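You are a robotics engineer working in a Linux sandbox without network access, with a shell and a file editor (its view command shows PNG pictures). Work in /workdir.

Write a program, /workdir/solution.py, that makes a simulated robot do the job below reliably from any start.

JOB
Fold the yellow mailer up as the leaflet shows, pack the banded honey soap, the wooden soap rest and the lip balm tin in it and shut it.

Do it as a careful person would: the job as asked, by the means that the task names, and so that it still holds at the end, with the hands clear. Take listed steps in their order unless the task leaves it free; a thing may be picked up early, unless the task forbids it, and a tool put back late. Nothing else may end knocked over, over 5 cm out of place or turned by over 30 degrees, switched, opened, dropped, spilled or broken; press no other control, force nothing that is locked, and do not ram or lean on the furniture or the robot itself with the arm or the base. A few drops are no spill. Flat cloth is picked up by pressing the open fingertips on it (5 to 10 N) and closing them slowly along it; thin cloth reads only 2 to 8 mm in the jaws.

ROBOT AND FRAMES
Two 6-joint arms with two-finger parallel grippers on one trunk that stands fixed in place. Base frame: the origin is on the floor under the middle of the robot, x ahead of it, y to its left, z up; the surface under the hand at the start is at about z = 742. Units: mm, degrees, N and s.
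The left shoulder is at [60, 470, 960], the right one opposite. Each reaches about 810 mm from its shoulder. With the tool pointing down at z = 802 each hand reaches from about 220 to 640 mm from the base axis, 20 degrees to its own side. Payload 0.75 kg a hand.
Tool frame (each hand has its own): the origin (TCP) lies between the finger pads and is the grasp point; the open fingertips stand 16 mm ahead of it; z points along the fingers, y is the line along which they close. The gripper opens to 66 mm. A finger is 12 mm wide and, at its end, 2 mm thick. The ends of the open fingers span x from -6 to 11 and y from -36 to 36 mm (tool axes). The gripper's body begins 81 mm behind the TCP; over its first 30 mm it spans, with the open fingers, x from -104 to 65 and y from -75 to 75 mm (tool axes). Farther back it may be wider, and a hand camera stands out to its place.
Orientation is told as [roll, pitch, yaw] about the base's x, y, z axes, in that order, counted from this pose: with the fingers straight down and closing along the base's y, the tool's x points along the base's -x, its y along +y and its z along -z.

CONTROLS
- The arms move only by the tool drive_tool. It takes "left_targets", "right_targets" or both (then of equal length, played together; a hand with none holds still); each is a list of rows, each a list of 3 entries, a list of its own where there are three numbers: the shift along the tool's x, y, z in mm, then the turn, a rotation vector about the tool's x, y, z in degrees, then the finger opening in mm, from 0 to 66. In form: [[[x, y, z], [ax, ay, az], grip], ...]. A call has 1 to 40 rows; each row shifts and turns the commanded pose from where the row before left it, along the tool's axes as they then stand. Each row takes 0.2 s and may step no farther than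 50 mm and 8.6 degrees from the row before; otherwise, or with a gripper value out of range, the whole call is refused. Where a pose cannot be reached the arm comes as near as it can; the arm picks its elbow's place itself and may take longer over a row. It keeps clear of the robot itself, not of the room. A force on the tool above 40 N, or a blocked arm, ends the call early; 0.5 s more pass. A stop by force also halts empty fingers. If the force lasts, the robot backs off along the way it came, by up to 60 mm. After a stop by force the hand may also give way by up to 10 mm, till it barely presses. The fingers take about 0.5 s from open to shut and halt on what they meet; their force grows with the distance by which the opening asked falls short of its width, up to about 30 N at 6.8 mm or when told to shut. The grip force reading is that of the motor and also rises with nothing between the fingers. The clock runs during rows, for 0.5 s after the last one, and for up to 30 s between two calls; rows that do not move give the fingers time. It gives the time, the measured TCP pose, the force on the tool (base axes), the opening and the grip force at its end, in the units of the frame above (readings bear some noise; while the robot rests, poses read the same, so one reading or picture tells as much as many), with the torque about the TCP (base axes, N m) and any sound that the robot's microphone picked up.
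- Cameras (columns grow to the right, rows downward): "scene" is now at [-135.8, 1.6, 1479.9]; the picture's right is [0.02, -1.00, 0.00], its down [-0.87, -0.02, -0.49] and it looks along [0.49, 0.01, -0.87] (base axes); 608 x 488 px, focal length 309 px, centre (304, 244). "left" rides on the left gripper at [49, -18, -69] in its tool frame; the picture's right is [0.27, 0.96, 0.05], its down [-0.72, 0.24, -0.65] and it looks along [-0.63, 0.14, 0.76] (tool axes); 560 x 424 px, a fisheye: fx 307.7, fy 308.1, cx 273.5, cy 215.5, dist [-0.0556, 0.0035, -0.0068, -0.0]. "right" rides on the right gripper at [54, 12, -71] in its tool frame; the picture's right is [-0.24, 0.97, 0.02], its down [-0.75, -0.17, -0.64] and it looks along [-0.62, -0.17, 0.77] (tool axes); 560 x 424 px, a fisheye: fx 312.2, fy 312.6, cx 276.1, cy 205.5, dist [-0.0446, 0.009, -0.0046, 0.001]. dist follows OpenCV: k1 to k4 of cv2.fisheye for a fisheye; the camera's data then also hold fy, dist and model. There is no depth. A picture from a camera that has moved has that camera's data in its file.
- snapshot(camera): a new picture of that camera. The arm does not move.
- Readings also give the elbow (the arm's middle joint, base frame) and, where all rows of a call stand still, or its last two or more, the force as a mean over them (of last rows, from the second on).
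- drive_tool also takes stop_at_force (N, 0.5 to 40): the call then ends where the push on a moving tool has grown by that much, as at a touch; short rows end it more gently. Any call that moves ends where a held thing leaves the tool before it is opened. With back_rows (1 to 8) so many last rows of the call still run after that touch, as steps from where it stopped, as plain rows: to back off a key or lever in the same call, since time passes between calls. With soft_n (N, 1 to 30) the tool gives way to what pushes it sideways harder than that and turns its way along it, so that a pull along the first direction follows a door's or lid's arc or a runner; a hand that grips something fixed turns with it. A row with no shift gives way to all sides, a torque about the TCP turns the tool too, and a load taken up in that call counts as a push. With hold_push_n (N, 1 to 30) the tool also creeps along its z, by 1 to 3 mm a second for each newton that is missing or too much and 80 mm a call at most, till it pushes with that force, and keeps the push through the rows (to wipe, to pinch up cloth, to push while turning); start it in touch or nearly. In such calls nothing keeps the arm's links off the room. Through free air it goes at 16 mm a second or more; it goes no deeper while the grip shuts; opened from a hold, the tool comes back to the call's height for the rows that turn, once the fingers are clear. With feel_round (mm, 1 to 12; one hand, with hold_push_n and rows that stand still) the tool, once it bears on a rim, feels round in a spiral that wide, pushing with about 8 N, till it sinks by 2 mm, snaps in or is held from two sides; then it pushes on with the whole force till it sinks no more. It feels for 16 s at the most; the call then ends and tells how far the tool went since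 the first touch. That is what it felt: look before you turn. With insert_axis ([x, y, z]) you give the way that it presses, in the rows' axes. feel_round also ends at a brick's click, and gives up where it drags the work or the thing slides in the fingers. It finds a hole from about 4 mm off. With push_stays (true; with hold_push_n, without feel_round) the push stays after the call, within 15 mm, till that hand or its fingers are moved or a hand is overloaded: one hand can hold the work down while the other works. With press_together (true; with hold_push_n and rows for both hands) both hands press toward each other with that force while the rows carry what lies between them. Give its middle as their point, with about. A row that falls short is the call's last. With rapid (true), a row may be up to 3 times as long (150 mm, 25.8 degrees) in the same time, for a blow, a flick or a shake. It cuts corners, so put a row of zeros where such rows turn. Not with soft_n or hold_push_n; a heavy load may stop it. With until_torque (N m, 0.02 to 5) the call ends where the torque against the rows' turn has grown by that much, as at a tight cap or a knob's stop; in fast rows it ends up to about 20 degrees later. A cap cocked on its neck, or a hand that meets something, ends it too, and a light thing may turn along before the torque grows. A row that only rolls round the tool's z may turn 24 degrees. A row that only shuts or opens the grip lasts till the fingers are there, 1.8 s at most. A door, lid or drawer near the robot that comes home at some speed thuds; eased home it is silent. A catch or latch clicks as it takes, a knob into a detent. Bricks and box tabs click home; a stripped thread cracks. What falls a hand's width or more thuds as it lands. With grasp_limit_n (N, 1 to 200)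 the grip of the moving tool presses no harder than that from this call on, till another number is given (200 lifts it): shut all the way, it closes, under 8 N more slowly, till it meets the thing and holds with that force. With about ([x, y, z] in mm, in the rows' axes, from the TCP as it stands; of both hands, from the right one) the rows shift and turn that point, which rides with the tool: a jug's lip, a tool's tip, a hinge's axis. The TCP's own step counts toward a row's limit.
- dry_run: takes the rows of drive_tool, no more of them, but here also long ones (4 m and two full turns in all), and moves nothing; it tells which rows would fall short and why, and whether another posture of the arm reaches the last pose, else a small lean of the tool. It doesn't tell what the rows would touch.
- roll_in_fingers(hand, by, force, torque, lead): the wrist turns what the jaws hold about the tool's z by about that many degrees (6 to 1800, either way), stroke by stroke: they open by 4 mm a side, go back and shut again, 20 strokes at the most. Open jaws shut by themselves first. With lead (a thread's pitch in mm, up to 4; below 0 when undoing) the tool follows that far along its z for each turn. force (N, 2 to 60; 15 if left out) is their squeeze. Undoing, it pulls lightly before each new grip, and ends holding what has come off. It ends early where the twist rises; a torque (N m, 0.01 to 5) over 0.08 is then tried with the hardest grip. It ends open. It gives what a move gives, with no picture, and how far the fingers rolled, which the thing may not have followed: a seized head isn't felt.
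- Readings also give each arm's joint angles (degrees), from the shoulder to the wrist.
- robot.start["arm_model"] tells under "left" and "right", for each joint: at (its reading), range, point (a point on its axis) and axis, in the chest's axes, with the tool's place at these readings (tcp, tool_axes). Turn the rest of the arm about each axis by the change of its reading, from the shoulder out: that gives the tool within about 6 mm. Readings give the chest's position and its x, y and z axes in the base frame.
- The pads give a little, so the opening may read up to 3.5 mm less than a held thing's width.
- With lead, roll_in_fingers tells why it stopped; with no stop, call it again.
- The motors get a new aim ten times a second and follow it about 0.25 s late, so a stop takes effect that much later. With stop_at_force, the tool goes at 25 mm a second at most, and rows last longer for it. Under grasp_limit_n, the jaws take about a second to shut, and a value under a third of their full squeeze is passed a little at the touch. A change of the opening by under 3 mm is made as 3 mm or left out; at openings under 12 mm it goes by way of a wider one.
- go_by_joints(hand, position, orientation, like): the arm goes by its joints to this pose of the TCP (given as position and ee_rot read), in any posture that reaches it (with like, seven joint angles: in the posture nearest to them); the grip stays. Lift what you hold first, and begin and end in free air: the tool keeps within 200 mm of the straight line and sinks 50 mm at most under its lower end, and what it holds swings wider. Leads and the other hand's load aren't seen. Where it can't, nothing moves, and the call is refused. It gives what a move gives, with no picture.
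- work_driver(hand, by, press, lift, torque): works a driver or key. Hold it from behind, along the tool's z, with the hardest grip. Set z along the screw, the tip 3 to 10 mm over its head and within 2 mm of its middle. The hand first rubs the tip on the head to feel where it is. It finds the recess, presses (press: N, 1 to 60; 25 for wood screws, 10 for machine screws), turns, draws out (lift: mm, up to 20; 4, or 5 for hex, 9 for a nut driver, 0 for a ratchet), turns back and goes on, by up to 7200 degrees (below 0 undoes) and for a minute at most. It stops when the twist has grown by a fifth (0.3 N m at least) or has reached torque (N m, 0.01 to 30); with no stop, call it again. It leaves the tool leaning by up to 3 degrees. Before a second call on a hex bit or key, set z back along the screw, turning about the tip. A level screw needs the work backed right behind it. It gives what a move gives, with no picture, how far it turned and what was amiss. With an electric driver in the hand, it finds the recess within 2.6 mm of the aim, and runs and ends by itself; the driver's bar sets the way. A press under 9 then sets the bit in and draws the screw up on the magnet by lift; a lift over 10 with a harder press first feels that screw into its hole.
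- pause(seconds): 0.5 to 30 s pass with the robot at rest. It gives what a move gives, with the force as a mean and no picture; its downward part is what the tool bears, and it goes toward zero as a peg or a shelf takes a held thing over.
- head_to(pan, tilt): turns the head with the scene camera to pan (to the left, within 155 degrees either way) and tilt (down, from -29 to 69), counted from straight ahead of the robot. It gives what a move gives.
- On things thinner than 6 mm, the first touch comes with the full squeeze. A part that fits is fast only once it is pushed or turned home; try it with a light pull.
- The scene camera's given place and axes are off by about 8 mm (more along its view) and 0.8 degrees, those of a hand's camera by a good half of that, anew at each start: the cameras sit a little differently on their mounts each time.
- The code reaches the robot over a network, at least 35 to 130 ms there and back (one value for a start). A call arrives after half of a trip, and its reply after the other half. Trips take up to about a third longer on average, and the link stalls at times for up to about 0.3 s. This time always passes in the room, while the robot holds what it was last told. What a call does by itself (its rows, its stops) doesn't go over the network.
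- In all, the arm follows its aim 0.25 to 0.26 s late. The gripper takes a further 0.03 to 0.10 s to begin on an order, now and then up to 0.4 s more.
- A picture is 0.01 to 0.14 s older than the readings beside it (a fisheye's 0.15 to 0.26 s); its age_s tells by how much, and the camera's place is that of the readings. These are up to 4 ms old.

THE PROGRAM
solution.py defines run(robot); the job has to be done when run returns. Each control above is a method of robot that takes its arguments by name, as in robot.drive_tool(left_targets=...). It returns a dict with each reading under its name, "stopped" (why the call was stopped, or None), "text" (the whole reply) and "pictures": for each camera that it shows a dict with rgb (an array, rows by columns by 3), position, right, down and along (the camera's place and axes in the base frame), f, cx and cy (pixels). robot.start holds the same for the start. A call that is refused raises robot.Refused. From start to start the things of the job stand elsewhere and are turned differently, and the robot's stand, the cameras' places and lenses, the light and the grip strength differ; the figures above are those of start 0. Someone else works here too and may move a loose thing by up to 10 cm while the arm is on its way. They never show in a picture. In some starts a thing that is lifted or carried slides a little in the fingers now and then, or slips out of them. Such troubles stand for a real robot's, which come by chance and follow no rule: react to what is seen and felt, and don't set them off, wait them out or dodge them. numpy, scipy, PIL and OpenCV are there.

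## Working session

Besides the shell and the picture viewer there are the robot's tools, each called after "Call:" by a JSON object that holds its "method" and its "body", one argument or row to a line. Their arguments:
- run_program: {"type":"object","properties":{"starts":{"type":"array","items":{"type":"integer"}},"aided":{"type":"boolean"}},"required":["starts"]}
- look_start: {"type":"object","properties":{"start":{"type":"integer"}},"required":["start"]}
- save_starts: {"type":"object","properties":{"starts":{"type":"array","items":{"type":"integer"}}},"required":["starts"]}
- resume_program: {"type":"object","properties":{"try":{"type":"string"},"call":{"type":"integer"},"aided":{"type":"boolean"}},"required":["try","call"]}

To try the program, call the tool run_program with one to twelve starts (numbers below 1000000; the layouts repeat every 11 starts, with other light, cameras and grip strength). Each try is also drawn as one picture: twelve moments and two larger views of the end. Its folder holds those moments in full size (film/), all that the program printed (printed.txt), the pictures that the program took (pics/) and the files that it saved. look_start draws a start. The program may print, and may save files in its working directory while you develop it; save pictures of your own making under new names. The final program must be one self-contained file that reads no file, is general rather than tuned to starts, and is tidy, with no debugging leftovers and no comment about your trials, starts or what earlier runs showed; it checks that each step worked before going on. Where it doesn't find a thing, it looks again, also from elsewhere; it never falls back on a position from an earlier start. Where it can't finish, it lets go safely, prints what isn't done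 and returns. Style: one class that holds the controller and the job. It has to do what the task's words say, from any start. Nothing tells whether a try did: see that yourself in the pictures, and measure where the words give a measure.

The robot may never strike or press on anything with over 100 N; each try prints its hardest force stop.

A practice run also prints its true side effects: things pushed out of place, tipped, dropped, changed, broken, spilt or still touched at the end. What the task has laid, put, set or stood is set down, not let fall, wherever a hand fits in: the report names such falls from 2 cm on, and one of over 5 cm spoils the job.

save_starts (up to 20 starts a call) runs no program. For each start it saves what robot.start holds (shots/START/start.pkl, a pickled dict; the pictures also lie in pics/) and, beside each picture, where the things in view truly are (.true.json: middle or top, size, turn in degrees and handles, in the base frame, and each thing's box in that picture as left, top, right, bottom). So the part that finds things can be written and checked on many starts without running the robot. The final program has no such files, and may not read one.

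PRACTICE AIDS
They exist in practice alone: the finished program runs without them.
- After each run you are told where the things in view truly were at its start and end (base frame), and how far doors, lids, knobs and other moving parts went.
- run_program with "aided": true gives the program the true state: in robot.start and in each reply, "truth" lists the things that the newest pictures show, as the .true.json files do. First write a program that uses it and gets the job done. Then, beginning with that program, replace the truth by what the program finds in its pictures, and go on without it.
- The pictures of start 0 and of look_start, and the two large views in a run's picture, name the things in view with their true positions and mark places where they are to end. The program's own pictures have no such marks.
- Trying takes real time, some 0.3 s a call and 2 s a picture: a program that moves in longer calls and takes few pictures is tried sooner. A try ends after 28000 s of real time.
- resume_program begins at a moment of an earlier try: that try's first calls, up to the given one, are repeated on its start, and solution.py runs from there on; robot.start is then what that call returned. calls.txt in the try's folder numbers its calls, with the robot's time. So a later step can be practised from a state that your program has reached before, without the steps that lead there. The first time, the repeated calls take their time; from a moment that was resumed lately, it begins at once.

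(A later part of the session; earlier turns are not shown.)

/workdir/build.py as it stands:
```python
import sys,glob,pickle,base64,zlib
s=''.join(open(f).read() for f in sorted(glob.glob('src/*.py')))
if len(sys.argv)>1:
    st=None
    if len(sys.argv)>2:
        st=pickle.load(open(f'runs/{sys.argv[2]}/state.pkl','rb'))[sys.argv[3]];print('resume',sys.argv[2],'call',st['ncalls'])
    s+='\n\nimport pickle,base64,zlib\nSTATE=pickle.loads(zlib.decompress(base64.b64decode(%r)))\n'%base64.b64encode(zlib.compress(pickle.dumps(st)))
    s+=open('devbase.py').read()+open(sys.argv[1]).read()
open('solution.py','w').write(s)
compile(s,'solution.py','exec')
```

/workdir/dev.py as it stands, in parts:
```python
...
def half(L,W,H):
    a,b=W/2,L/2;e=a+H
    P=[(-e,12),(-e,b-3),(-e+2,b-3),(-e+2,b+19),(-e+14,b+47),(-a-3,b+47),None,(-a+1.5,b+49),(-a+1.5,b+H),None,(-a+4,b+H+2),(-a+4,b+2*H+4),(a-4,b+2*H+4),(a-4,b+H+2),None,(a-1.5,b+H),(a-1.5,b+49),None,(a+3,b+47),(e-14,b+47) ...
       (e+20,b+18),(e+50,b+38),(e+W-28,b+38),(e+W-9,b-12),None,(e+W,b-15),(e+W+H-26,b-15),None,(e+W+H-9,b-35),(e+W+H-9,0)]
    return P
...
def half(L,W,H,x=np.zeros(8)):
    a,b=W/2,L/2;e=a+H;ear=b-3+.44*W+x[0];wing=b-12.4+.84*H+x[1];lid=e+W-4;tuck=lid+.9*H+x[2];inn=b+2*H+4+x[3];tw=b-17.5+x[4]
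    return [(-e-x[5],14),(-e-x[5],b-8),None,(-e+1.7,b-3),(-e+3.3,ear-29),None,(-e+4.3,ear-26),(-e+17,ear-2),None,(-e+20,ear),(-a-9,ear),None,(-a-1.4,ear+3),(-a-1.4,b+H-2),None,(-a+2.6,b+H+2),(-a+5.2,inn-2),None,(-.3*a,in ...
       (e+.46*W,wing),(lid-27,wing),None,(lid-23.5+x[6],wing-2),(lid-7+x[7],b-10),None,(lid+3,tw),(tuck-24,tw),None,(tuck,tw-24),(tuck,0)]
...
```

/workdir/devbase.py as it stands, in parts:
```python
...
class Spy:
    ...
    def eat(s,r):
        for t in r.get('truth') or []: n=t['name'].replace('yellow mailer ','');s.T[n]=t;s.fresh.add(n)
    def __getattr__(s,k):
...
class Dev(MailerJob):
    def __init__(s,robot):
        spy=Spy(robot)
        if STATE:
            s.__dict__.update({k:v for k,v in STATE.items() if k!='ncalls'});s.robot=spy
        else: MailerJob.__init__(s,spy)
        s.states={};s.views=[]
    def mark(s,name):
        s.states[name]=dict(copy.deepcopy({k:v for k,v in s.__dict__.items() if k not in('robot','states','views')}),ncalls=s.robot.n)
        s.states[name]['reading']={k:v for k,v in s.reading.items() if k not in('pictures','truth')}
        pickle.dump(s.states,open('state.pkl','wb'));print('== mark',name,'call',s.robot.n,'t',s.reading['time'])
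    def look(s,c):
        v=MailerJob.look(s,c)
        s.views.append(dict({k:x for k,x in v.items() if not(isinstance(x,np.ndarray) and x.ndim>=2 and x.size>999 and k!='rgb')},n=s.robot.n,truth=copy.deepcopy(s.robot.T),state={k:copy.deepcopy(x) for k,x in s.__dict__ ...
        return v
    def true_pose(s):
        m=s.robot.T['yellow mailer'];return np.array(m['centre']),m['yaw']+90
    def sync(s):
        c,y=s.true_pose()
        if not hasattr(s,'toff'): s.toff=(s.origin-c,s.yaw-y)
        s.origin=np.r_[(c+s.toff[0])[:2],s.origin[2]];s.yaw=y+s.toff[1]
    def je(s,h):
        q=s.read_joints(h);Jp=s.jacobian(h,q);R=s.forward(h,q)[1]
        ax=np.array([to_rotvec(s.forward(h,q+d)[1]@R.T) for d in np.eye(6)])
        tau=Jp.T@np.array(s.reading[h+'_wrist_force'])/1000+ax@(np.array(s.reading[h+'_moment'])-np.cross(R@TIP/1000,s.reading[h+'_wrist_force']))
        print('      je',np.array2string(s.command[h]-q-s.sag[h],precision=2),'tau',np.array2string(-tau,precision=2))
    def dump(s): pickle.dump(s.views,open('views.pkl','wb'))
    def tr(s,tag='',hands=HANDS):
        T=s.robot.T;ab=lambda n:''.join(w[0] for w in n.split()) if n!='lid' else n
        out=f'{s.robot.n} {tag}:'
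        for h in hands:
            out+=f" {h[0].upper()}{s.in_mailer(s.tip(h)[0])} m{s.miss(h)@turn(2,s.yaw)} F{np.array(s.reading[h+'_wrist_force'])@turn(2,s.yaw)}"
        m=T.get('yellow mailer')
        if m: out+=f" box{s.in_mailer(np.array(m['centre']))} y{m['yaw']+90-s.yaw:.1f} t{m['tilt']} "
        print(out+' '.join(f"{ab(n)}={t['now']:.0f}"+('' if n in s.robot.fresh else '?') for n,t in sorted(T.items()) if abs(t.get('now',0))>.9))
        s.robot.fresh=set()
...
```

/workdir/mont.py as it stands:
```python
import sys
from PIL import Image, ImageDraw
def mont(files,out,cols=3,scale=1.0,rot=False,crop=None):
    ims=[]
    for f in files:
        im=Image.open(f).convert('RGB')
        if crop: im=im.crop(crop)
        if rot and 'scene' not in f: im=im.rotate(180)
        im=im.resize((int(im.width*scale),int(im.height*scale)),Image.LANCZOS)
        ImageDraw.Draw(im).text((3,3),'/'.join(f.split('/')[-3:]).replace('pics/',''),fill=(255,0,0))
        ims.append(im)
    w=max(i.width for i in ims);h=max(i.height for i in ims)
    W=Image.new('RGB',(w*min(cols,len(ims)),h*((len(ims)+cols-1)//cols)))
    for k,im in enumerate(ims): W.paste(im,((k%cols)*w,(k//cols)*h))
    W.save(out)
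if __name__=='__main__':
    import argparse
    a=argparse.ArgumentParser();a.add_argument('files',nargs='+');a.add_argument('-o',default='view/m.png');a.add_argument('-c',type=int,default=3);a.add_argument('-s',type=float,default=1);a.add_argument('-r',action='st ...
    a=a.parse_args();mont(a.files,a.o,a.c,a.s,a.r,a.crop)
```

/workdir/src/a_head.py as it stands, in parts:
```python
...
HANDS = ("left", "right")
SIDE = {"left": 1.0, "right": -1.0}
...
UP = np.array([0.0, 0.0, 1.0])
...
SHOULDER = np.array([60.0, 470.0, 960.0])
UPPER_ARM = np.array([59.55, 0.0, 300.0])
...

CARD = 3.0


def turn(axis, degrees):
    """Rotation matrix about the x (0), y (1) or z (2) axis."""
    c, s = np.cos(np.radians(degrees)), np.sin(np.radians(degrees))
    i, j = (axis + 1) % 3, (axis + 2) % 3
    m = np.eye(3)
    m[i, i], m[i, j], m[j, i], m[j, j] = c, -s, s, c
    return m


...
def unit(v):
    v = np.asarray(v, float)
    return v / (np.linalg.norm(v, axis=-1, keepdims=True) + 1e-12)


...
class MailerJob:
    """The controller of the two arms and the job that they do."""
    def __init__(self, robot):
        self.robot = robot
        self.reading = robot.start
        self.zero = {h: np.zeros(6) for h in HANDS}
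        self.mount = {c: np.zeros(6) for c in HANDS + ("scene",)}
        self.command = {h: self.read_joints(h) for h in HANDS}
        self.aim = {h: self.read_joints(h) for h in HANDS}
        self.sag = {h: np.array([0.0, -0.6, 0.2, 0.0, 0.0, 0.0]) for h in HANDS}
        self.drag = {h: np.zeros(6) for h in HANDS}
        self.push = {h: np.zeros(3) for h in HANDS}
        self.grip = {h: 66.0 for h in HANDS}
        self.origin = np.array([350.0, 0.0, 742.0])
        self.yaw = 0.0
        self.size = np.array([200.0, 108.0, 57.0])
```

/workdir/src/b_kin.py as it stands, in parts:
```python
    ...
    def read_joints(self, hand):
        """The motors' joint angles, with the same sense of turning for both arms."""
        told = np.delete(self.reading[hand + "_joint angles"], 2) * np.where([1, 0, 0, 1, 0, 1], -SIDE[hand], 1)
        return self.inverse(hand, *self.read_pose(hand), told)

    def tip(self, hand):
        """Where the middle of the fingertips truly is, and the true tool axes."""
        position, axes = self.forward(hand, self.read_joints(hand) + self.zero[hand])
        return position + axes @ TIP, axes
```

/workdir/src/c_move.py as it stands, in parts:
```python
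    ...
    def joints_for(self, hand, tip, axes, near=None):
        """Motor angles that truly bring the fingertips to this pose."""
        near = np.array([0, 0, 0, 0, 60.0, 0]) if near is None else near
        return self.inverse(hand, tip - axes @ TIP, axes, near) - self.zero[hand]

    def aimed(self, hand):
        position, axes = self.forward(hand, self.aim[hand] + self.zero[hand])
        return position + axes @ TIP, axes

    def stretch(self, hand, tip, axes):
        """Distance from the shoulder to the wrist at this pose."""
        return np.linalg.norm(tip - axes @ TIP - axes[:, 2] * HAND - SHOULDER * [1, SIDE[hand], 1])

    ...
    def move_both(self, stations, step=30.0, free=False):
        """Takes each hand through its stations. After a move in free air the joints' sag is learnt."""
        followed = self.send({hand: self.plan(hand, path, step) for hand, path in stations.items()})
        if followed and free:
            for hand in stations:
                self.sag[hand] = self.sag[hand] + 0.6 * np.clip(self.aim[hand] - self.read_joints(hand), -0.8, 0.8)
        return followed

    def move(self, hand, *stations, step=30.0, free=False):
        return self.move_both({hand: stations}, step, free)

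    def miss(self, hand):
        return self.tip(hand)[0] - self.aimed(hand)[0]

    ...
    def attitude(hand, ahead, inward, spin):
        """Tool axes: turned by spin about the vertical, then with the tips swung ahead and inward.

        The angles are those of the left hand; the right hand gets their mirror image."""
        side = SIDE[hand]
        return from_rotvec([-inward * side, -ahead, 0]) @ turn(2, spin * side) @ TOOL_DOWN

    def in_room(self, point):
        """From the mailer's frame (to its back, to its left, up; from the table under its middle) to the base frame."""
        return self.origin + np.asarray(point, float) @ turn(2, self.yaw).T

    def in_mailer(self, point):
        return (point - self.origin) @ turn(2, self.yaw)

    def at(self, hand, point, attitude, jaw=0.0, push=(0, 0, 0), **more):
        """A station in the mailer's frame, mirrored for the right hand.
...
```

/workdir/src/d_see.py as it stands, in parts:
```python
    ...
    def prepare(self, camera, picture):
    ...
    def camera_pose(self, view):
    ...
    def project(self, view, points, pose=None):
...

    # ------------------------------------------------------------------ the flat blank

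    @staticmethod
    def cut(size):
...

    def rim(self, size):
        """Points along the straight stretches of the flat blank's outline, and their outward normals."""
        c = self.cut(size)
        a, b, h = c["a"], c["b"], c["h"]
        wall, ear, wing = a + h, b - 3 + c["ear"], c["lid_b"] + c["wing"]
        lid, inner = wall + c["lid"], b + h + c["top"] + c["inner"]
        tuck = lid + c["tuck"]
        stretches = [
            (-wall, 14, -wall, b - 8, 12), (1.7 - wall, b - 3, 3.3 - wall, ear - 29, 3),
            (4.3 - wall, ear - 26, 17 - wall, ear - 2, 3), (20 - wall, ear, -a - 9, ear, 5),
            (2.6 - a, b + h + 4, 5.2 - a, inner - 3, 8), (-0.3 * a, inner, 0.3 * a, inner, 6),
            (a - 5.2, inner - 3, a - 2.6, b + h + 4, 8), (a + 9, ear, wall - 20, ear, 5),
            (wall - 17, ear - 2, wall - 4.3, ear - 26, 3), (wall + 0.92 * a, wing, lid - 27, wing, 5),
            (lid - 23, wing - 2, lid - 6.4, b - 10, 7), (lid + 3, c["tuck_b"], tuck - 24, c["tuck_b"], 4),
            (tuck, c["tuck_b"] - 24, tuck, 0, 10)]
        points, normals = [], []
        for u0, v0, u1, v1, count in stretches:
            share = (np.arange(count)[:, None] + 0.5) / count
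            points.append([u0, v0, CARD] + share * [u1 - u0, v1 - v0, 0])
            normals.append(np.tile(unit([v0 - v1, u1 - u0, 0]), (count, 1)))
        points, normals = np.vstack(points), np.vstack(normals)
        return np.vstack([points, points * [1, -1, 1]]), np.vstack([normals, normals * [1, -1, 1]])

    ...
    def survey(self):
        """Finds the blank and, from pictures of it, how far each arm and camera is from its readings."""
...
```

```bash
cd /workdir && python3 mont.py runs/004_start3/pics/0{05,09,14,18,23,28}_right.png -c 3 -s 1.0 && cat > t.py <<'E'
import pickle,numpy as np,cv2
L=pickle.load(open('runs/004_start3/log.pkl','rb'))
for e in L[1]: print([ (list(x.keys())[:30] if isinstance(x,dict) else x) for x in e] if e is L[1][0] else '')
E
python3 t.py
```

```text
[['stopped', 'text', 'time', 'left_position', 'left_ee_rot', 'left_wrist_force', 'left_mean force', 'left_moment', 'left_grip_width', 'left_finger_force', 'left_joint angles', 'left_elbow', 'right_position', 'right_ee_rot', 'right_wrist_force', 'right_mean force', 'right_moment', 'right_grip_width', 'right_finger_force', 'right_joint angles', 'right_elbow', "left joints allow a turn about the tool's z of", 'chest position', 'chest axes', 'head pan, tilt', 'truth', 'pictures'], ['position', 'right', 'down', 'along', 'f', 'cx', 'cy', 'fy', 'dist', 'model', 'age_s', 'rgb'], ['position', 'right', 'down', 'along', 'f', 'cx', 'cy', 'fy', 'dist', 'model', 'age_s', 'rgb']]
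```

View /workdir/view/m.png

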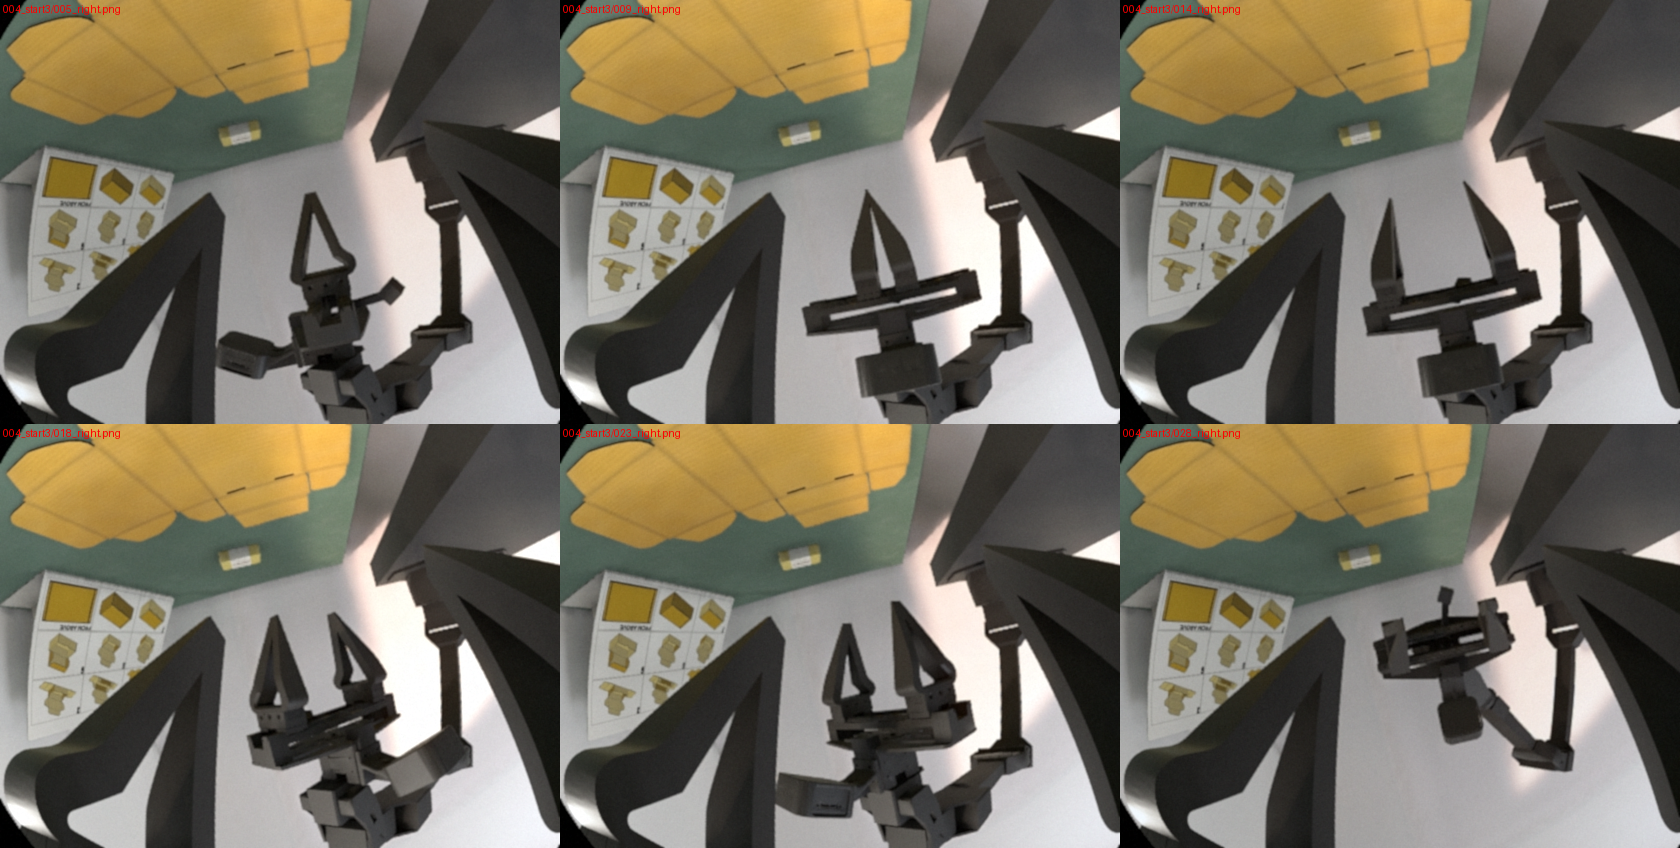

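```bash
cd /workdir && cat > off.py <<'E'
"""offline helpers: J = job object with a saved state"""
import pickle,glob,numpy as np,cv2
np.set_printoptions(precision=1,suppress=True,linewidth=200)
exec(''.join(open(f).read() for f in sorted(glob.glob('/workdir/src/*.py'))))
def load(run,mark):
    J=MailerJob.__new__(MailerJob);J.__dict__.update(pickle.load(open(f'/workdir/runs/{run}/state.pkl','rb'))[mark]);return J
def save(im,n='m'): cv2.imwrite(f'/workdir/view/{n}.png',np.ascontiguousarray(im[...,::-1]))
E
cat > t.py <<'E'
from off import *
J=load('005_start3','survey')
L=pickle.load(open('runs/004_start3/log.pkl','rb'))[1]
out=[]
for k,ax in ((0,0),(1,1),(2,1)):
    J.reading=L[k][0];v=J.prepare('right',L[k][1]);t,R=J.tip('left')
    s=2.4
    X,Z=np.meshgrid(np.arange(-120,100,1/s),np.arange(20,-240,-1/s))
    P=t+X[...,None]*R[:,ax]+Z[...,None]*R[:,2]
    px=J.project(v,P).astype(np.float32)
    im=cv2.remap(v['rgb'],px[...,0],px[...,1],cv2.INTER_CUBIC);im=(255*(im/255.)**.6).astype(np.uint8)
    for x in range(-120,100,20): cv2.line(im,(int((x+120)*s),0),(int((x+120)*s),999),(255,0,0) if x==0 else (0,160,255),1);cv2.putText(im,str(x),(int((x+120)*s)+1,12),0,.4,(0,0,0))
    for z in range(0,-240,-20): cv2.line(im,(0,int((20-z)*s)),(999,int((20-z)*s)),(255,0,0) if z==0 else (0,160,255),1);cv2.putText(im,str(z),(0,int((20-z)*s)-2),0,.4,(0,0,0))
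    out.append(im);print((J.camera_pose(v)[0]-t)@R)
save(np.hstack(out))
E
python3 t.py
```

```text
[  10.  -276.3  -47.5]
[-279.4  -13.1  -53.3]
[-279.2  -10.4  -52.7]
```

View /workdir/view/m.png

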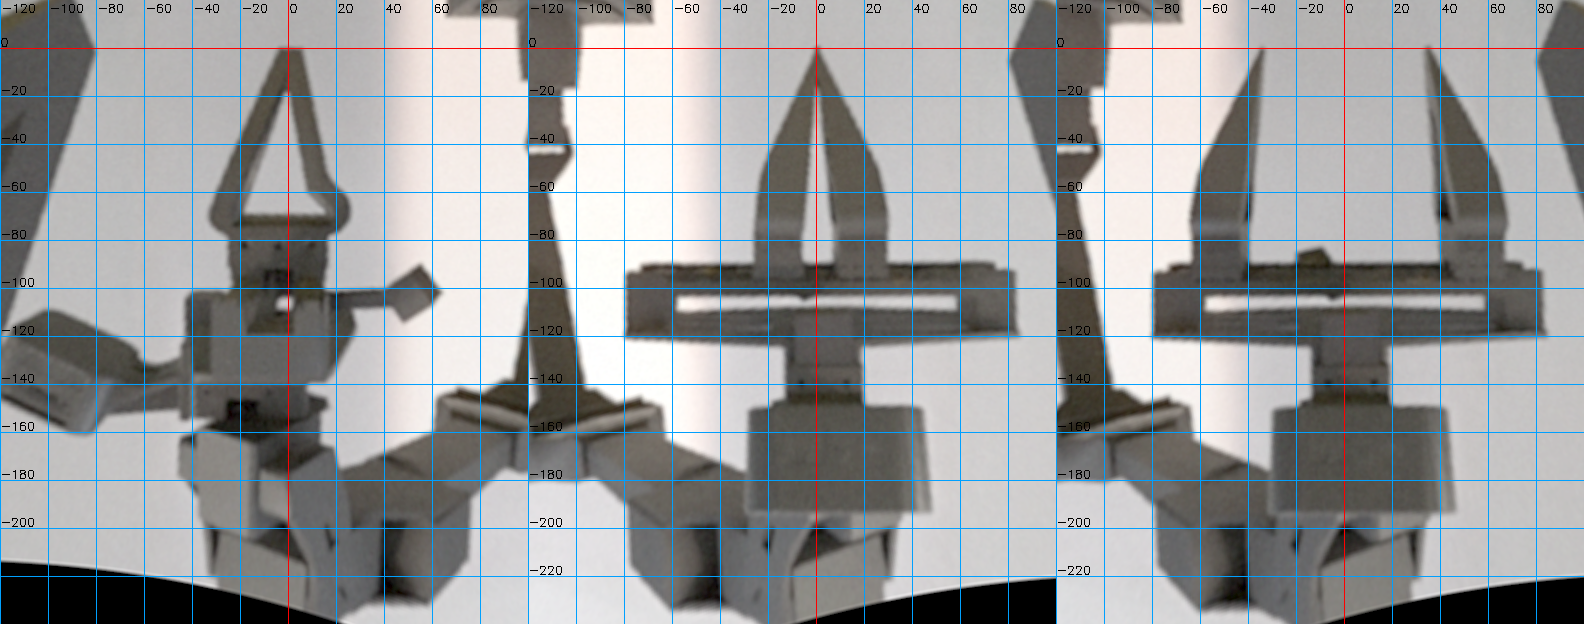

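```bash
cd /workdir
cat > t.py <<'E'
from off import *
import json
J=load('005_start3','survey')
V=pickle.load(open('runs/005_start3/views.pkl','rb'))
print(J.size,J.origin,J.yaw,len(V))
s=3
U,W=np.meshgrid(np.arange(-125,280,1/s),np.arange(225,-30,-1/s))
P=J.in_room(np.stack([U,W,np.full_like(U,3)],-1))
best=np.zeros(U.shape);im=np.zeros(U.shape+(3,),np.uint8)
for v in V[1:]:
    px=J.project(v,P).astype(np.float32);r=cv2.remap(v['rgb'],px[...,0],px[...,1],cv2.INTER_CUBIC)
    d=P-J.camera_pose(v)[0];n=np.linalg.norm(d,axis=-1);ok=cv2.erode((r.max(-1)>62).astype(np.uint8),np.ones((3,3)));ok=cv2.erode(cv2.dilate(ok,np.ones((15,15))),np.ones((35,35)))
    w=-d[...,2]/n**2*ok;im[w>best]=r[w>best];best=np.maximum(w,best)
for x in range(-120,280,20): im[:,int((x+125)*s)][::3]=(0,0,255);cv2.putText(im,str(x),(int((x+125)*s)+1,12),0,.4,(255,255,255))
for y in range(-20,225,20): im[int((225-y)*s)][::3]=(0,0,255);cv2.putText(im,str(y),(0,int((225-y)*s)-2),0,.4,(255,255,255))
save(im)
T={}
for v in V: T.update(v['truth'])
c=np.array(T['yellow mailer']['centre'])
for n,t in T.items():
    if 'pivot' in t and 'right' not in n: print(n,*[(np.array(t[k])-c)@turn(2,-.7) for k in ('pivot','centre','handles') if k in t])
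E
python3 t.py
```

```text
[188.1 113.1  54. ] [348.4  43.2 739.4] 0.002295781806212298 13
left outer wall [-0.1 93.   0. ] [  0.5 120.    0. ]
left wall top [  0.2 147.    0. ] [  0.2 150.    0. ]
left front ear [-83.1  89.    0. ] [-81.4 114.    0. ] [[-78.6 133.    0. ]]
left inner wall [  0.1 154.    0. ] [ -0.2 180.    0. ] [[  0.6 199.    0. ]]
front wall [-56.   -0.7   0. ] [-83.  -0.   0.]
left back ear [83.9 90.   0. ] [ 82.6 114.    0. ] [[ 79.4 133.    0. ]]
left lid wing [163.  82.   0.] [165.8 101.    0. ] [[177.6 119.2   0. ]]
back wall [57.  -0.3  0. ] [84.  0.  0.]
lid [111.    0.4   0. ] [165.   0.   0.]
tuck flap [220.   -0.3   0. ] [243.  -0.   0.] [[259.    0.2   0. ]]
```

View /workdir/view/m.png

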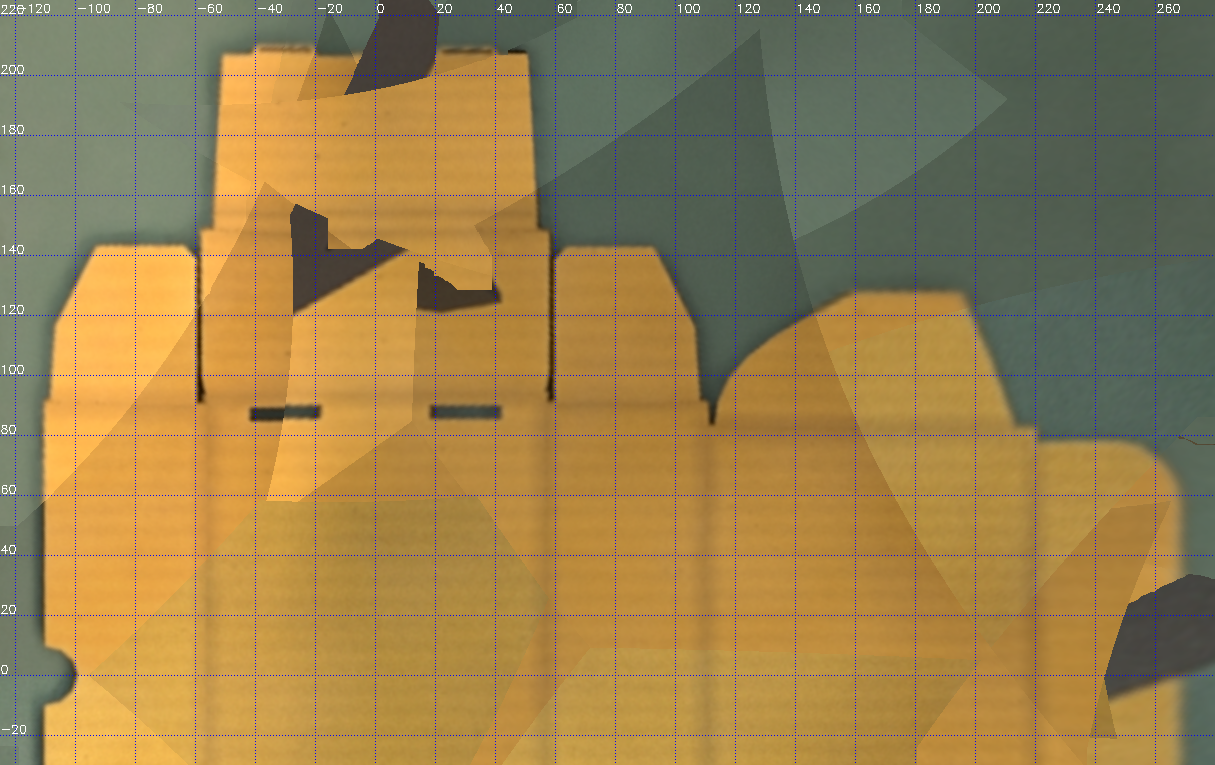

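```bash
cd /workdir && python3 - <<'E'
s=open('src/d_see.py').read()
i=s.index("    # ------------------------------------------------------------------ the flat blank");j=s.index("    def rim(self, size)")
s=s[:i]+"    # ------------------------------------------------------------------ the flat blank\n\n"+s[j:]
open('src/d_see.py','w').write(s)
s=open('src/a_head.py').read()
s=s.replace("CARD = 3.0\n","""CARD = 3.0
CREASES = ("front wall", "back wall", "lid", "tuck flap") + tuple(
    f"{side} {part}" for side in HANDS
    for part in ("front ear", "back ear", "outer wall", "wall top", "inner wall", "lid wing"))
""").replace("        self.size = np.array([200.0, 108.0, 57.0])\n","        self.size = np.array([200.0, 108.0, 57.0])\n        self.folds = dict.fromkeys(CREASES, 0.0)\n")
open('src/a_head.py','w').write(s)
E
cat > src/cc_box.py <<'E'
    # ------------------------------------------------------------------ the mailer's shape

    @staticmethod
    def cut(size):
        """The measures of the blank that follow from the mailer's length, width and height."""
        length, width, height = size
        return dict(a=width / 2, b=length / 2, h=height, ear=0.44 * width + 2, lid=width - 4, lid_b=length / 2 - 12.4,
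                    wing=0.86 * height, tuck=0.9 * height, tuck_b=length / 2 - 16, top=7.0, inner=height - 2.7)

    def pattern(self):
        """Each panel of the flat blank: its parent, a point of its crease, the way out from there, its corners."""
        c = self.cut(self.size)
        a, b, h, ear, lid, lid_b, wing, tuck_b = (c[k] for k in ("a", "b", "h", "ear", "lid", "lid_b", "wing", "tuck_b"))
        wall, top = a + h, b + h + c["top"]
        end = wall + lid + c["tuck"]

        def whole(half, mirror):
            return np.vstack([half, np.array(half[::-1]) * mirror])
        panels = {
            "base": (None, (0, 0), (1, 0), whole([(-a, b), (a, b)], (1, -1))),
            "front wall": ("base", (-a, 0), (-1, 0), whole([(-wall, b - 3), (-a, b - 3)], (1, -1))),
            "back wall": ("base", (a, 0), (1, 0), whole([(a, b - 3), (wall, b - 3)], (1, -1))),
            "lid": ("back wall", (wall, 0), (1, 0), whole([(wall, lid_b), (wall + lid, lid_b)], (1, -1))),
            "tuck flap": ("lid", (wall + lid, 0), (1, 0), whole(
                [(wall + lid, tuck_b), (end - 20, tuck_b), (end - 6, tuck_b - 6), (end, tuck_b - 20)], (1, -1)))}
        back_ear = np.array([(a + 2.5, 0), (a + 2.5, ear - 4), (a + 6, ear), (a + 0.68 * h, ear),
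                             (wall - 3.5, ear / 2), (wall - 1.7, 0)]) + (0, b - 3)
        sided = {
            "front ear": ("front wall", b - 3, back_ear * (-1, 1)),
            "back ear": ("back wall", b - 3, back_ear),
            "outer wall": ("base", b, whole([(a + 1.4, b), (a + 1.4, b + h)], (-1, 1))),
            "wall top": ("{} outer wall", b + h, whole([(a - 2.5, b + h), (a - 2.5, top)], (-1, 1))),
            "inner wall": ("{} wall top", top, whole([(a - 2.5, top), (a - 5.3, top + c["inner"])], (-1, 1))),
            "lid wing": ("lid", lid_b, np.array([(2, 0), (7, 0.36 * wing), (0.17 * lid, 0.6 * wing), (0.45 * lid, wing),
                                                 (0.79 * lid, wing), (lid - 6.4, 0)]) + (wall, lid_b))}
        for side, sign in SIDE.items():
            for part, (parent, crease, corners) in sided.items():
                panels[f"{side} {part}"] = parent.format(side), (0, sign * crease), (0, sign), corners * (1, sign)
        return panels

    def panels(self, folds=None):
        """The corners of each panel's middle plane and its inward normal, in the mailer's frame, as it is folded."""
        folds = {**self.folds, **(folds or {})}
        frames, shape = {None: (np.eye(3), UP * CARD / 2)}, {}
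        for name, (parent, point, out, corners) in self.pattern().items():
            axes, shift = frames[parent]
            swing = turn(1, -out[0] * folds.get(name, 0)) if out[0] else turn(0, out[1] * folds[name])
            point = np.array([*point, 0.0])
            frames[name] = axes, shift = axes @ swing, shift + axes @ (point - swing @ point)
            shape[name] = corners @ axes[:, :2].T + shift, axes[:, 2]
        return shape

E
cat > hull.py <<'E'
from scipy.spatial import cKDTree
def _box(x,y,z,d=6):
    g=np.stack(np.meshgrid(*[np.linspace(a,b,int(abs(b-a)/d)+2) for a,b in (x,y,z)]),-1).reshape(-1,3)
    return g[np.any([np.isclose(g[:,i],e) for i,r in enumerate((x,y,z)) for e in r],0)]
_BODY=dict(rail=_box((-30,22),(-76,76),(-122,-90)),motor=_box((-42,20),(-20,20),(-230,-120)),d405=np.vstack([_box((-120,-65),(-22,22),(-155,-110)),_box((-65,-40),(-12,12),(-150,-130))]),cam=_box((42,63),(-22,22),(-110,-90)))
def hull(grip):
    f=[]
    for z in np.arange(0,91,3.):
        x0=np.interp(z,[0,68,76],[-4,-32,-24]);x1=np.interp(z,[0,66,76],[6,24,16]);y0=np.interp(z,[0,70],[0,6]);y1=np.interp(z,[0,50,70],[1.5,22,25])
        for x in np.linspace(x0,x1,int((x1-x0)/5)+2):
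            for y in (y0,(y0+y1)/2,y1): f.append((x,y+grip/2,-z))
    f=np.array(f)
    return dict(_BODY,fp=f,fm=f*[1,-1,1])
def poly_dist(P,C,n):
    A=C;B=np.roll(C,-1,0);E=B-A;D=P[:,None]-A
    s=(np.cross(E,D)@n);ins=(s>=0).all(1)|(s<=0).all(1)
    t=np.clip((D*E).sum(-1)/(E*E).sum(-1),0,1)
    return np.where(ins,np.abs(D[:,0]@n),np.linalg.norm(D-t[...,None]*E,axis=-1).min(1))-1.5
def cloud(J,h,tip,axes,grip):
    c={k:tip+p@axes.T for k,p in hull(grip).items()}
    q=J.joints_for(h,tip,axes)+J.zero[h];el=SHOULDER*[1,SIDE[h],1]+turn(2,q[0])@turn(1,q[1])@UPPER_ARM
    c['arm']=el+_box((-25,25),(-32,32),(0,320),12)@(turn(2,q[0])@turn(1,q[1]+q[2])).T
    return c
def near(J,h,tip,axes,grip,folds=None,lim=4):
    out=[]
    for k,P in cloud(J,h,tip,axes,grip).items():
        Q=J.in_mailer(P)
        if Q[:,2].min()<lim+3 and k[0]!='f': out.append(f'{k}/table {Q[:,2].min():.0f}')
        for n,(C,nn) in J.panels(folds).items():
            d=poly_dist(Q,C,nn);i=d.argmin()
            if d[i]<lim: out.append(f"{k}{(tip-P[i])@axes[:,2]:.0f}/{''.join(w[0] for w in n.split()) if ' ' in n else n} {d[i]:.0f}")
    return ','.join(out)
def apart(J,L,R):
    a,b=cloud(J,'left',*L),cloud(J,'right',*R);T={k:cKDTree(p) for k,p in b.items()}
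    return min((round(T[m].query(p)[0].min()),k,m) for k,p in a.items() for m in b)
E
python3 - <<'E'
s=open('/workdir/build.py').read().replace("open('devbase.py').read()+","open('hull.py').read()+open('devbase.py').read()+")
open('/workdir/build.py','w').write(s)
s=open('/workdir/off.py').read().replace("def load(","exec(open('/workdir/hull.py').read())\ndef load(").replace("J=MailerJob.__new__(MailerJob);","J=MailerJob.__new__(MailerJob);J.folds=dict.fromkeys(CREASES,0.);")
s+='''def chk(J,h,st,grip=0,folds=None,tag='',lim=8):
    q=J.joints_for(h,st['tip'],st['axes']);w=st['tip']-st['axes'][:,2]*216
    print(tag,h[0],'str %.0f'%J.stretch(h,st['tip'],st['axes']),'wx %.0f'%w[0],'q',q[3:].round().astype(int),near(J,h,st['tip'],st['axes'],st.get('grip',grip),folds,lim))
'''
open('/workdir/off.py','w').write(s)
s=open('/workdir/devbase.py').read()
s=s.replace("            s.__dict__.update({k:v","            MailerJob.__init__(s,spy);s.__dict__.update({k:v")
s=s.replace("""F{np.array(s.reading[h+'_wrist_force'])@turn(2,s.yaw)}"\n""","""F{(np.array(s.reading[h+'_wrist_force'])@turn(2,s.yaw)).round().astype(int)} g{s.reading[h+'_grip_width']:.0f} <{s.near(h)}>"\n""")
s=s.replace("{s.in_mailer(s.tip(h)[0])} m{s.miss(h)@turn(2,s.yaw)}","{s.in_mailer(s.tip(h)[0]).round().astype(int)} m{(s.miss(h)@turn(2,s.yaw)).round().astype(int)}")
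s=s.replace("""        if m: out+=f" box{s.in_mailer(np.array(m['centre']))} y{m['yaw']+90-s.yaw:.1f} t{m['tilt']} \"""","""        if m: o,y=s.true_frame();out+=f" box{s.in_mailer(o).round().astype(int)} y{y-s.yaw:.0f} t{m['tilt']} \"""")
i=s.index("    def sync(s)");j=s.index("    def je(")
s=s[:i]+'''    def true_frame(s):
        c,y=s.true_pose()
        if not hasattr(s,'toff'): s.toff=(s.origin-c,s.yaw-y)
        return c+s.toff[0],y+s.toff[1]
    def true_folds(s): return {n:t['now'] for n,t in s.robot.T.items() if n in CREASES}
    def sync(s):
        o,s.yaw=s.true_frame();s.origin=np.r_[o[:2],s.origin[2]];s.folds.update(s.true_folds())
    def near(s,h):
        keep=s.origin,s.yaw;s.origin,s.yaw=s.true_frame()
        r=near(s,h,*s.tip(h),s.reading[h+'_grip_width'],s.true_folds(),3);s.origin,s.yaw=keep;return r
'''+s[j:]
open('/workdir/devbase.py','w').write(s)
E
cat > t.py <<'E'
from off import *
J=load('005_start3','survey');J.size=np.array([200,108,57.]);c=J.cut(J.size);a,b,H=c['a'],c['b'],c['h']
for x0 in (350,380):
  J.origin=np.array([x0,0,742.]);J.yaw=0;print('x0',x0)
  for p,att in (((-a+15,b-25,3),(20,40,-90)),((-a+15,b-25,3),(25,40,-60)),((0,b-25,3),(20,40,-60))):
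    R=J.at('right',p,att)
    for th in (90,100,110,120): chk(J,'right',R,0,{'back wall':th},f'hold {p} {att} {th}')
  for att in ((0,50,0),(0,45,-90)):
    for th in (5,30,60,90,110):
      r=H+c['lid']+15
      chk(J,'left',J.at('left',(a+r*np.cos(np.radians(th))+8*np.sin(np.radians(th)),c['tuck_b']-15,r*np.sin(np.radians(th))-8*np.cos(np.radians(th))),att),0,{'back wall':th},f'tuck {att} {th}')
E
python3 t.py
```

```text
x0 350
hold (np.float64(-39.0), np.float64(75.0), 3) (20, 40, -90) 90 r str 324 wx 243 q [-11 -25 -16] fp0/base -1,fp18/fw 4,fp21/rfe 5,fp21/row 6,fm-0/base -1,fm18/row 8
hold (np.float64(-39.0), np.float64(75.0), 3) (20, 40, -90) 100 r str 324 wx 243 q [-11 -25 -16] fp0/base -1,fp18/fw 4,fp21/rfe 5,fp21/row 6,fm-0/base -1,fm18/row 8
hold (np.float64(-39.0), np.float64(75.0), 3) (20, 40, -90) 110 r str 324 wx 243 q [-11 -25 -16] fp0/base -1,fp18/fw 4,fp21/rfe 5,fp21/row 6,fm-0/base -1,fm18/row 8
hold (np.float64(-39.0), np.float64(75.0), 3) (20, 40, -90) 120 r str 324 wx 243 q [-11 -25 -16] rail90/rlw -1,fp0/base -1,fp18/fw 4,fp21/rfe 5,fp21/row 6,fm-0/base -1,fm18/row 8
hold (np.float64(-39.0), np.float64(75.0), 3) (25, 40, -60) 90 r str 319 wx 227 q [  2 -29   2] fp6/base -1,fp12/fw 2,fp21/rfe 7,fp21/row 8,fm6/base -1,fm18/fw 7,fm18/row 5
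hold (np.float64(-39.0), np.float64(75.0), 3) (25, 40, -60) 100 r str 319 wx 227 q [  2 -29   2] fp6/base -1,fp12/fw 2,fp21/rfe 7,fp21/row 8,fm6/base -1,fm18/fw 7,fm18/row 5
hold (np.float64(-39.0), np.float64(75.0), 3) (25, 40, -60) 110 r str 319 wx 227 q [  2 -29   2] fp6/base -1,fp12/fw 2,fp21/rfe 7,fp21/row 8,fm6/base -1,fm18/fw 7,fm18/row 5
hold (np.float64(-39.0), np.float64(75.0), 3) (25, 40, -60) 120 r str 319 wx 227 q [  2 -29   2] d405110/tf -1,fp6/base -1,fp12/fw 2,fp21/rfe 7,fp21/row 8,fm6/base -1,fm18/fw 7,fm18/row 5
hold (0, np.float64(75.0), 3) (20, 40, -60) 90 r str 348 wx 282 q [-24 -22  23] fp-0/base -1,fm6/base -1,fm18/row 5
hold (0, np.float64(75.0), 3) (20, 40, -60) 100 r str 348 wx 282 q [-24 -22  23] d405110/lid -0,d405110/tf -1,d405110/rlw 2,fp-0/base -1,fm6/base -1,fm18/row 5
hold (0, np.float64(75.0), 3) (20, 40, -60) 110 r str 348 wx 282 q [-24 -22  23] rail90/rlw 4,d405110/lid -0,d405133/tf -1,d405110/rlw -1,fp-0/base -1,fm6/base -1,fm18/row 5
hold (0, np.float64(75.0), 3) (20, 40, -60) 120 r str 348 wx 282 q [-24 -22  23] rail106/rlw -1,motor126/rlw -0,d405110/lid 0,d405110/tf 2,d405116/rlw -0,fp-0/base -1,fm6/base -1,fm18/row 5,fm69/rlw -0
tuck (0, 50, 0) 5 l str 578 wx 580 q [-60  53   5] rail/table 7,fp21/lid 3,fp15/tf -1,fm15/lid 5,fm9/tf -1
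tuck (0, 50, 0) 30 l str 555 wx 560 q [-59  53   4] fp18/lid 6,fp12/tf -1,fm21/tf -1
tuck (0, 50, 0) 60 l str 505 wx 499 q [-61  50   4] fp9/tf -1,fm6/tf -1
tuck (0, 50, 0) 90 l str 437 wx 412 q [-66  43   8] fp6/tf -1,fm24/tf -1
tuck (0, 50, 0) 110 l str 387 wx 351 q [-73  37  13] fp15/tf -1,fm21/tf 0
tuck (0, 45, -90) 5 l str 580 wx 580 q [-53  53  89] fp15/tf -1,fm21/lid 4,fm15/tf -1
tuck (0, 45, -90) 30 l str 560 wx 560 q [-52  54  87] fp15/tf -1,fm18/lid 8,fm15/tf -1
tuck (0, 45, -90) 60 l str 512 wx 499 q [-53  50  87] fp21/tf -1,fm15/tf -1
tuck (0, 45, -90) 90 l str 446 wx 412 q [-56  43  88] fp0/tf 6,fm15/tf -1
tuck (0, 45, -90) 110 l str 398 wx 351 q [-61  36  91] fp-0/tf 5,fm12/tf 1
x0 380
hold (np.float64(-39.0), np.float64(75.0), 3) (20, 40, -90) 90 r str 342 wx 273 q [-21 -23 -10] fp0/base -1,fp18/fw 4,fp21/rfe 5,fp21/row 6,fm-0/base -1,fm18/row 8
hold (np.float64(-39.0), np.float64(75.0), 3) (20, 40, -90) 100 r str 342 wx 273 q [-21 -23 -10] fp0/base -1,fp18/fw 4,fp21/rfe 5,fp21/row 6,fm-0/base -1,fm18/row 8
hold (np.float64(-39.0), np.float64(75.0), 3) (20, 40, -90) 110 r str 342 wx 273 q [-21 -23 -10] fp0/base -1,fp18/fw 4,fp21/rfe 5,fp21/row 6,fm-0/base -1,fm18/row 8
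hold (np.float64(-39.0), np.float64(75.0), 3) (20, 40, -90) 120 r str 342 wx 273 q [-21 -23 -10] rail90/rlw -1,fp0/base -1,fp18/fw 4,fp21/rfe 5,fp21/row 6,fm-0/base -1,fm18/row 8
hold (np.float64(-39.0), np.float64(75.0), 3) (25, 40, -60) 90 r str 335 wx 257 q [ -5 -26   6] fp6/base -1,fp12/fw 2,fp21/rfe 7,fp21/row 8,fm6/base -1,fm18/fw 7,fm18/row 5
hold (np.float64(-39.0), np.float64(75.0), 3) (25, 40, -60) 100 r str 335 wx 257 q [ -5 -26   6] fp6/base -1,fp12/fw 2,fp21/rfe 7,fp21/row 8,fm6/base -1,fm18/fw 7,fm18/row 5
hold (np.float64(-39.0), np.float64(75.0), 3) (25, 40, -60) 110 r str 335 wx 257 q [ -5 -26   6] fp6/base -1,fp12/fw 2,fp21/rfe 7,fp21/row 8,fm6/base -1,fm18/fw 7,fm18/row 5
hold (np.float64(-39.0), np.float64(75.0), 3) (25, 40, -60) 120 r str 335 wx 257 q [ -5 -26   6] d405110/tf -1,fp6/base -1,fp12/fw 2,fp21/rfe 7,fp21/row 8,fm6/base -1,fm18/fw 7,fm18/row 5
hold (0, np.float64(75.0), 3) (20, 40, -60) 90 r str 368 wx 312 q [-35 -21  31] fp-0/base -1,fm6/base -1,fm18/row 5
hold (0, np.float64(75.0), 3) (20, 40, -60) 100 r str 368 wx 312 q [-35 -21  31] d405110/lid -0,d405110/tf -1,d405110/rlw 2,fp-0/base -1,fm6/base -1,fm18/row 5
hold (0, np.float64(75.0), 3) (20, 40, -60) 110 r str 368 wx 312 q [-35 -21  31] rail90/rlw 4,d405110/lid -0,d405133/tf -1,d405110/rlw -1,fp-0/base -1,fm6/base -1,fm18/row 5
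hold (0, np.float64(75.0), 3) (20, 40, -60) 120 r str 368 wx 312 q [-35 -21  31] rail106/rlw -1,motor126/rlw -0,d405110/lid 0,d405110/tf 2,d405116/rlw -0,fp-0/base -1,fm6/base -1,fm18/row 5,fm69/rlw -0
tuck (0, 50, 0) 5 l str 605 wx 610 q [-53  63  -8] rail/table 7,fp21/lid 3,fp15/tf -1,fm15/lid 5,fm9/tf -1
tuck (0, 50, 0) 30 l str 583 wx 590 q [-55  59  -3] fp18/lid 6,fp12/tf -1,fm21/tf -1
tuck (0, 50, 0) 60 l str 532 wx 529 q [-58  53   1] fp9/tf -1,fm6/tf -1
tuck (0, 50, 0) 90 l str 461 wx 442 q [-63  46   5] fp6/tf -1,fm24/tf -1
tuck (0, 50, 0) 110 l str 410 wx 381 q [-70  39  11] fp15/tf -1,fm21/tf 0
tuck (0, 45, -90) 5 l str 607 wx 610 q [-46  66  76] fp15/tf -1,fm21/lid 4,fm15/tf -1
tuck (0, 45, -90) 30 l str 587 wx 590 q [-48  60  81] fp15/tf -1,fm18/lid 8,fm15/tf -1
tuck (0, 45, -90) 60 l str 538 wx 529 q [-50  54  84] fp21/tf -1,fm15/tf -1
tuck (0, 45, -90) 90 l str 470 wx 442 q [-54  46  87] fp0/tf 6,fm15/tf -1
tuck (0, 45, -90) 110 l str 420 wx 381 q [-59  39  91] fp-0/tf 5,fm12/tf 1
```

```bash
cd /workdir && cat > src/f_fold.py <<'E'
    # ------------------------------------------------------------------ folding

    def hold(self, hand, u, v, attitude, force=15.0, above=80.0):
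        """Presses the card on the table with shut fingers."""
        self.move(hand, self.at(hand, (u, v, above), attitude, grip=0), self.at(hand, (u, v, 16), attitude, step=15), free=True)
        self.move(hand, self.at(hand, (u, v, CARD + 1), attitude, step=4), dict(push=-force * UP, wait=1))

    def let_go(self, hand, rise=80.0):
        """Takes the push away and draws the hand back along its fingers."""
        tip, axes = self.tip(hand)[0], self.aimed(hand)[1]
        self.move(hand, dict(tip=tip, wait=1), dict(tip=tip + 8 * UP, step=4), dict(tip=tip + 8 * UP - rise * axes[:, 2], step=20))

    def slide_blank(self, place, yaw):
        """Drags the flat blank under the fingertips of both hands."""
        c = self.cut(self.size)
        spot = np.array([20.0, c["b"] + c["h"] / 2, 0.0])

        def tips(height):
            return {h: self.in_room(spot * [1, SIDE[h], 1] + height * UP) for h in HANDS}
        self.move_both({h: [dict(tip=tips(90)[h], axes=self.attitude(h, 0, 0, 0), grip=0), dict(tip=tips(16)[h], step=15)]
                        for h in HANDS}, free=True)
        paths = {h: [dict(tip=tips(CARD)[h], step=4), dict(push=-6 * UP, wait=1)] for h in HANDS}
        start, start_yaw = self.origin, self.yaw
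        count = int(max(np.linalg.norm(place - start[:2]) + 2.3 * abs(yaw - start_yaw), 30) / 6)
        for share in np.arange(1, count + 1) / count:
            before = tips(CARD)
            self.origin, self.yaw = start + share * np.r_[place - start[:2], 0], start_yaw + share * (yaw - start_yaw)
            for hand, tip in tips(CARD).items():
                paths[hand].append(dict(tip=tip, push=3.5 * unit(tip - before[hand]) - 6 * UP))
        self.move_both(paths)
        self.note("dragged")
        self.move_both({h: [dict(tip=self.tip(h)[0], wait=1), dict(tip=self.tip(h)[0] + 12 * UP, step=4),
                            dict(tip=tips(100)[h])] for h in HANDS})

    def lift_edge(self, hand, edge, out, attitude, jaw, force, arc):
        """Lifts an edge off the table with the pad of one finger, pressed against it. arc lists the edge's shifts."""
        edge, out = np.array([*edge, 0.0]), np.array([*out, 0.0])

        def at(shift, **more):
            return self.at(hand, edge + shift, attitude, jaw, **more)
        self.move(hand, at(9 * out + 70 * UP, grip=66), at(9 * out + 12 * UP, step=15), free=True)
        self.move(hand, at(9 * out - 2 * UP, step=4), at(-2 * UP, push=-2 * out, step=3), dict(push=-force / 2 * out),
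                  dict(push=-force * out))
        self.note("touch")
        self.move(hand, *[at(np.array(shift) + 1.5 * UP, push=-force * share * out) for shift, share in arc], step=4)
        self.note("lifted")
        self.move(hand, at(np.array(arc[-1][0]) + 12 * out, step=4))

    def lift_front(self):
        c = self.cut(self.size)
        arc = [((c["h"] * (1 - cos(t)), 0, c["h"] * sin(t)), share) for t, share in ((10, 1), (20, 0.9), (30, 0.7), (40, 0.6))]
        self.lift_edge("left", (-c["a"] - c["h"], 25), (-1, 0), (8, 0, -90), -33, 10, arc)

    def lift_lid(self):
        c = self.cut(self.size)
        edge = c["a"] + c["h"] + 0.66 * c["lid"], c["lid_b"] + c["wing"]
        self.lift_edge("left", edge, (0, 1), (0, 10, 0), 33, 5, [((-1, -1, 15), 1), ((-3, -2, 30), 1), ((-6, -4, 45), 1)])

    def round_back(self, angle, radius, v, off=0.0):
        """A point that turns with the back wall, off its outer face."""
        return self.size[1] / 2 + radius * cos(angle) + off * sin(angle), v, CARD / 2 + radius * sin(angle) - off * cos(angle)

E
python3 - <<'E'
s=open('/workdir/src/a_head.py').read()
s=s.replace('''def turn(axis, degrees):''','''def cos(degrees):
    return np.cos(np.radians(degrees))


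def sin(degrees):
    return np.sin(np.radians(degrees))


def turn(axis, degrees):''').replace("c, s = np.cos(np.radians(degrees)), np.sin(np.radians(degrees))","c, s = cos(degrees), sin(degrees)")
open('/workdir/src/a_head.py','w').write(s)
s=open('/workdir/devbase.py').read()
s=s.replace("    def dump(s)","""    def note(s,tag): s.tr(tag,getattr(s,'last',HANDS))
    def send(s,plans):
        r=MailerJob.send(s,plans);s.last=list(plans)
        for h in plans:
            if np.abs(s.read_joints(h)-s.command[h])[3:].max()>8: print('  WRIST',s.robot.n,h,s.read_joints(h)[3:],s.command[h][3:])
        return r
    def dump(s)""")
open('/workdir/devbase.py','w').write(s)
E
cat > e5.py <<'E'

def experiment(J):
    v,m=J.survey();print(len(v),m,J.origin,J.yaw,J.size,J.true_pose(),J.robot.T['yellow mailer']['size'],J.zero)
    J.sync();J.mark('survey')
    for i in range(3):
        if np.linalg.norm(J.origin[:2]-[360,0])<10 and abs(J.yaw)<4: break
        J.slide_blank(np.array([360.,0]),0);J.tr('up',[]);J.sync()
    J.mark('placed')
    c=J.cut(J.size);a,b,H,E=c['a'],c['b'],c['h'],c['ear']
    J.hold('right',a-20,-10,(0,20,-90));J.note('hold')
    J.lift_front();J.note('front');J.sync()
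    J.move('left',dict(tip=J.tip('left')[0]+60*UP),J.at('left',(-60,220,100),(0,0,-45)))
    J.let_go('right');J.sync()
    J.hold('right',-a+28,b-30,(20,40,-90));J.note('hold')
    J.lift_lid();J.note('lid');J.look('left');J.tr('',[])
    J.mark('lid')
E
python3 build.py e5.py
```

```text
(no output)
```

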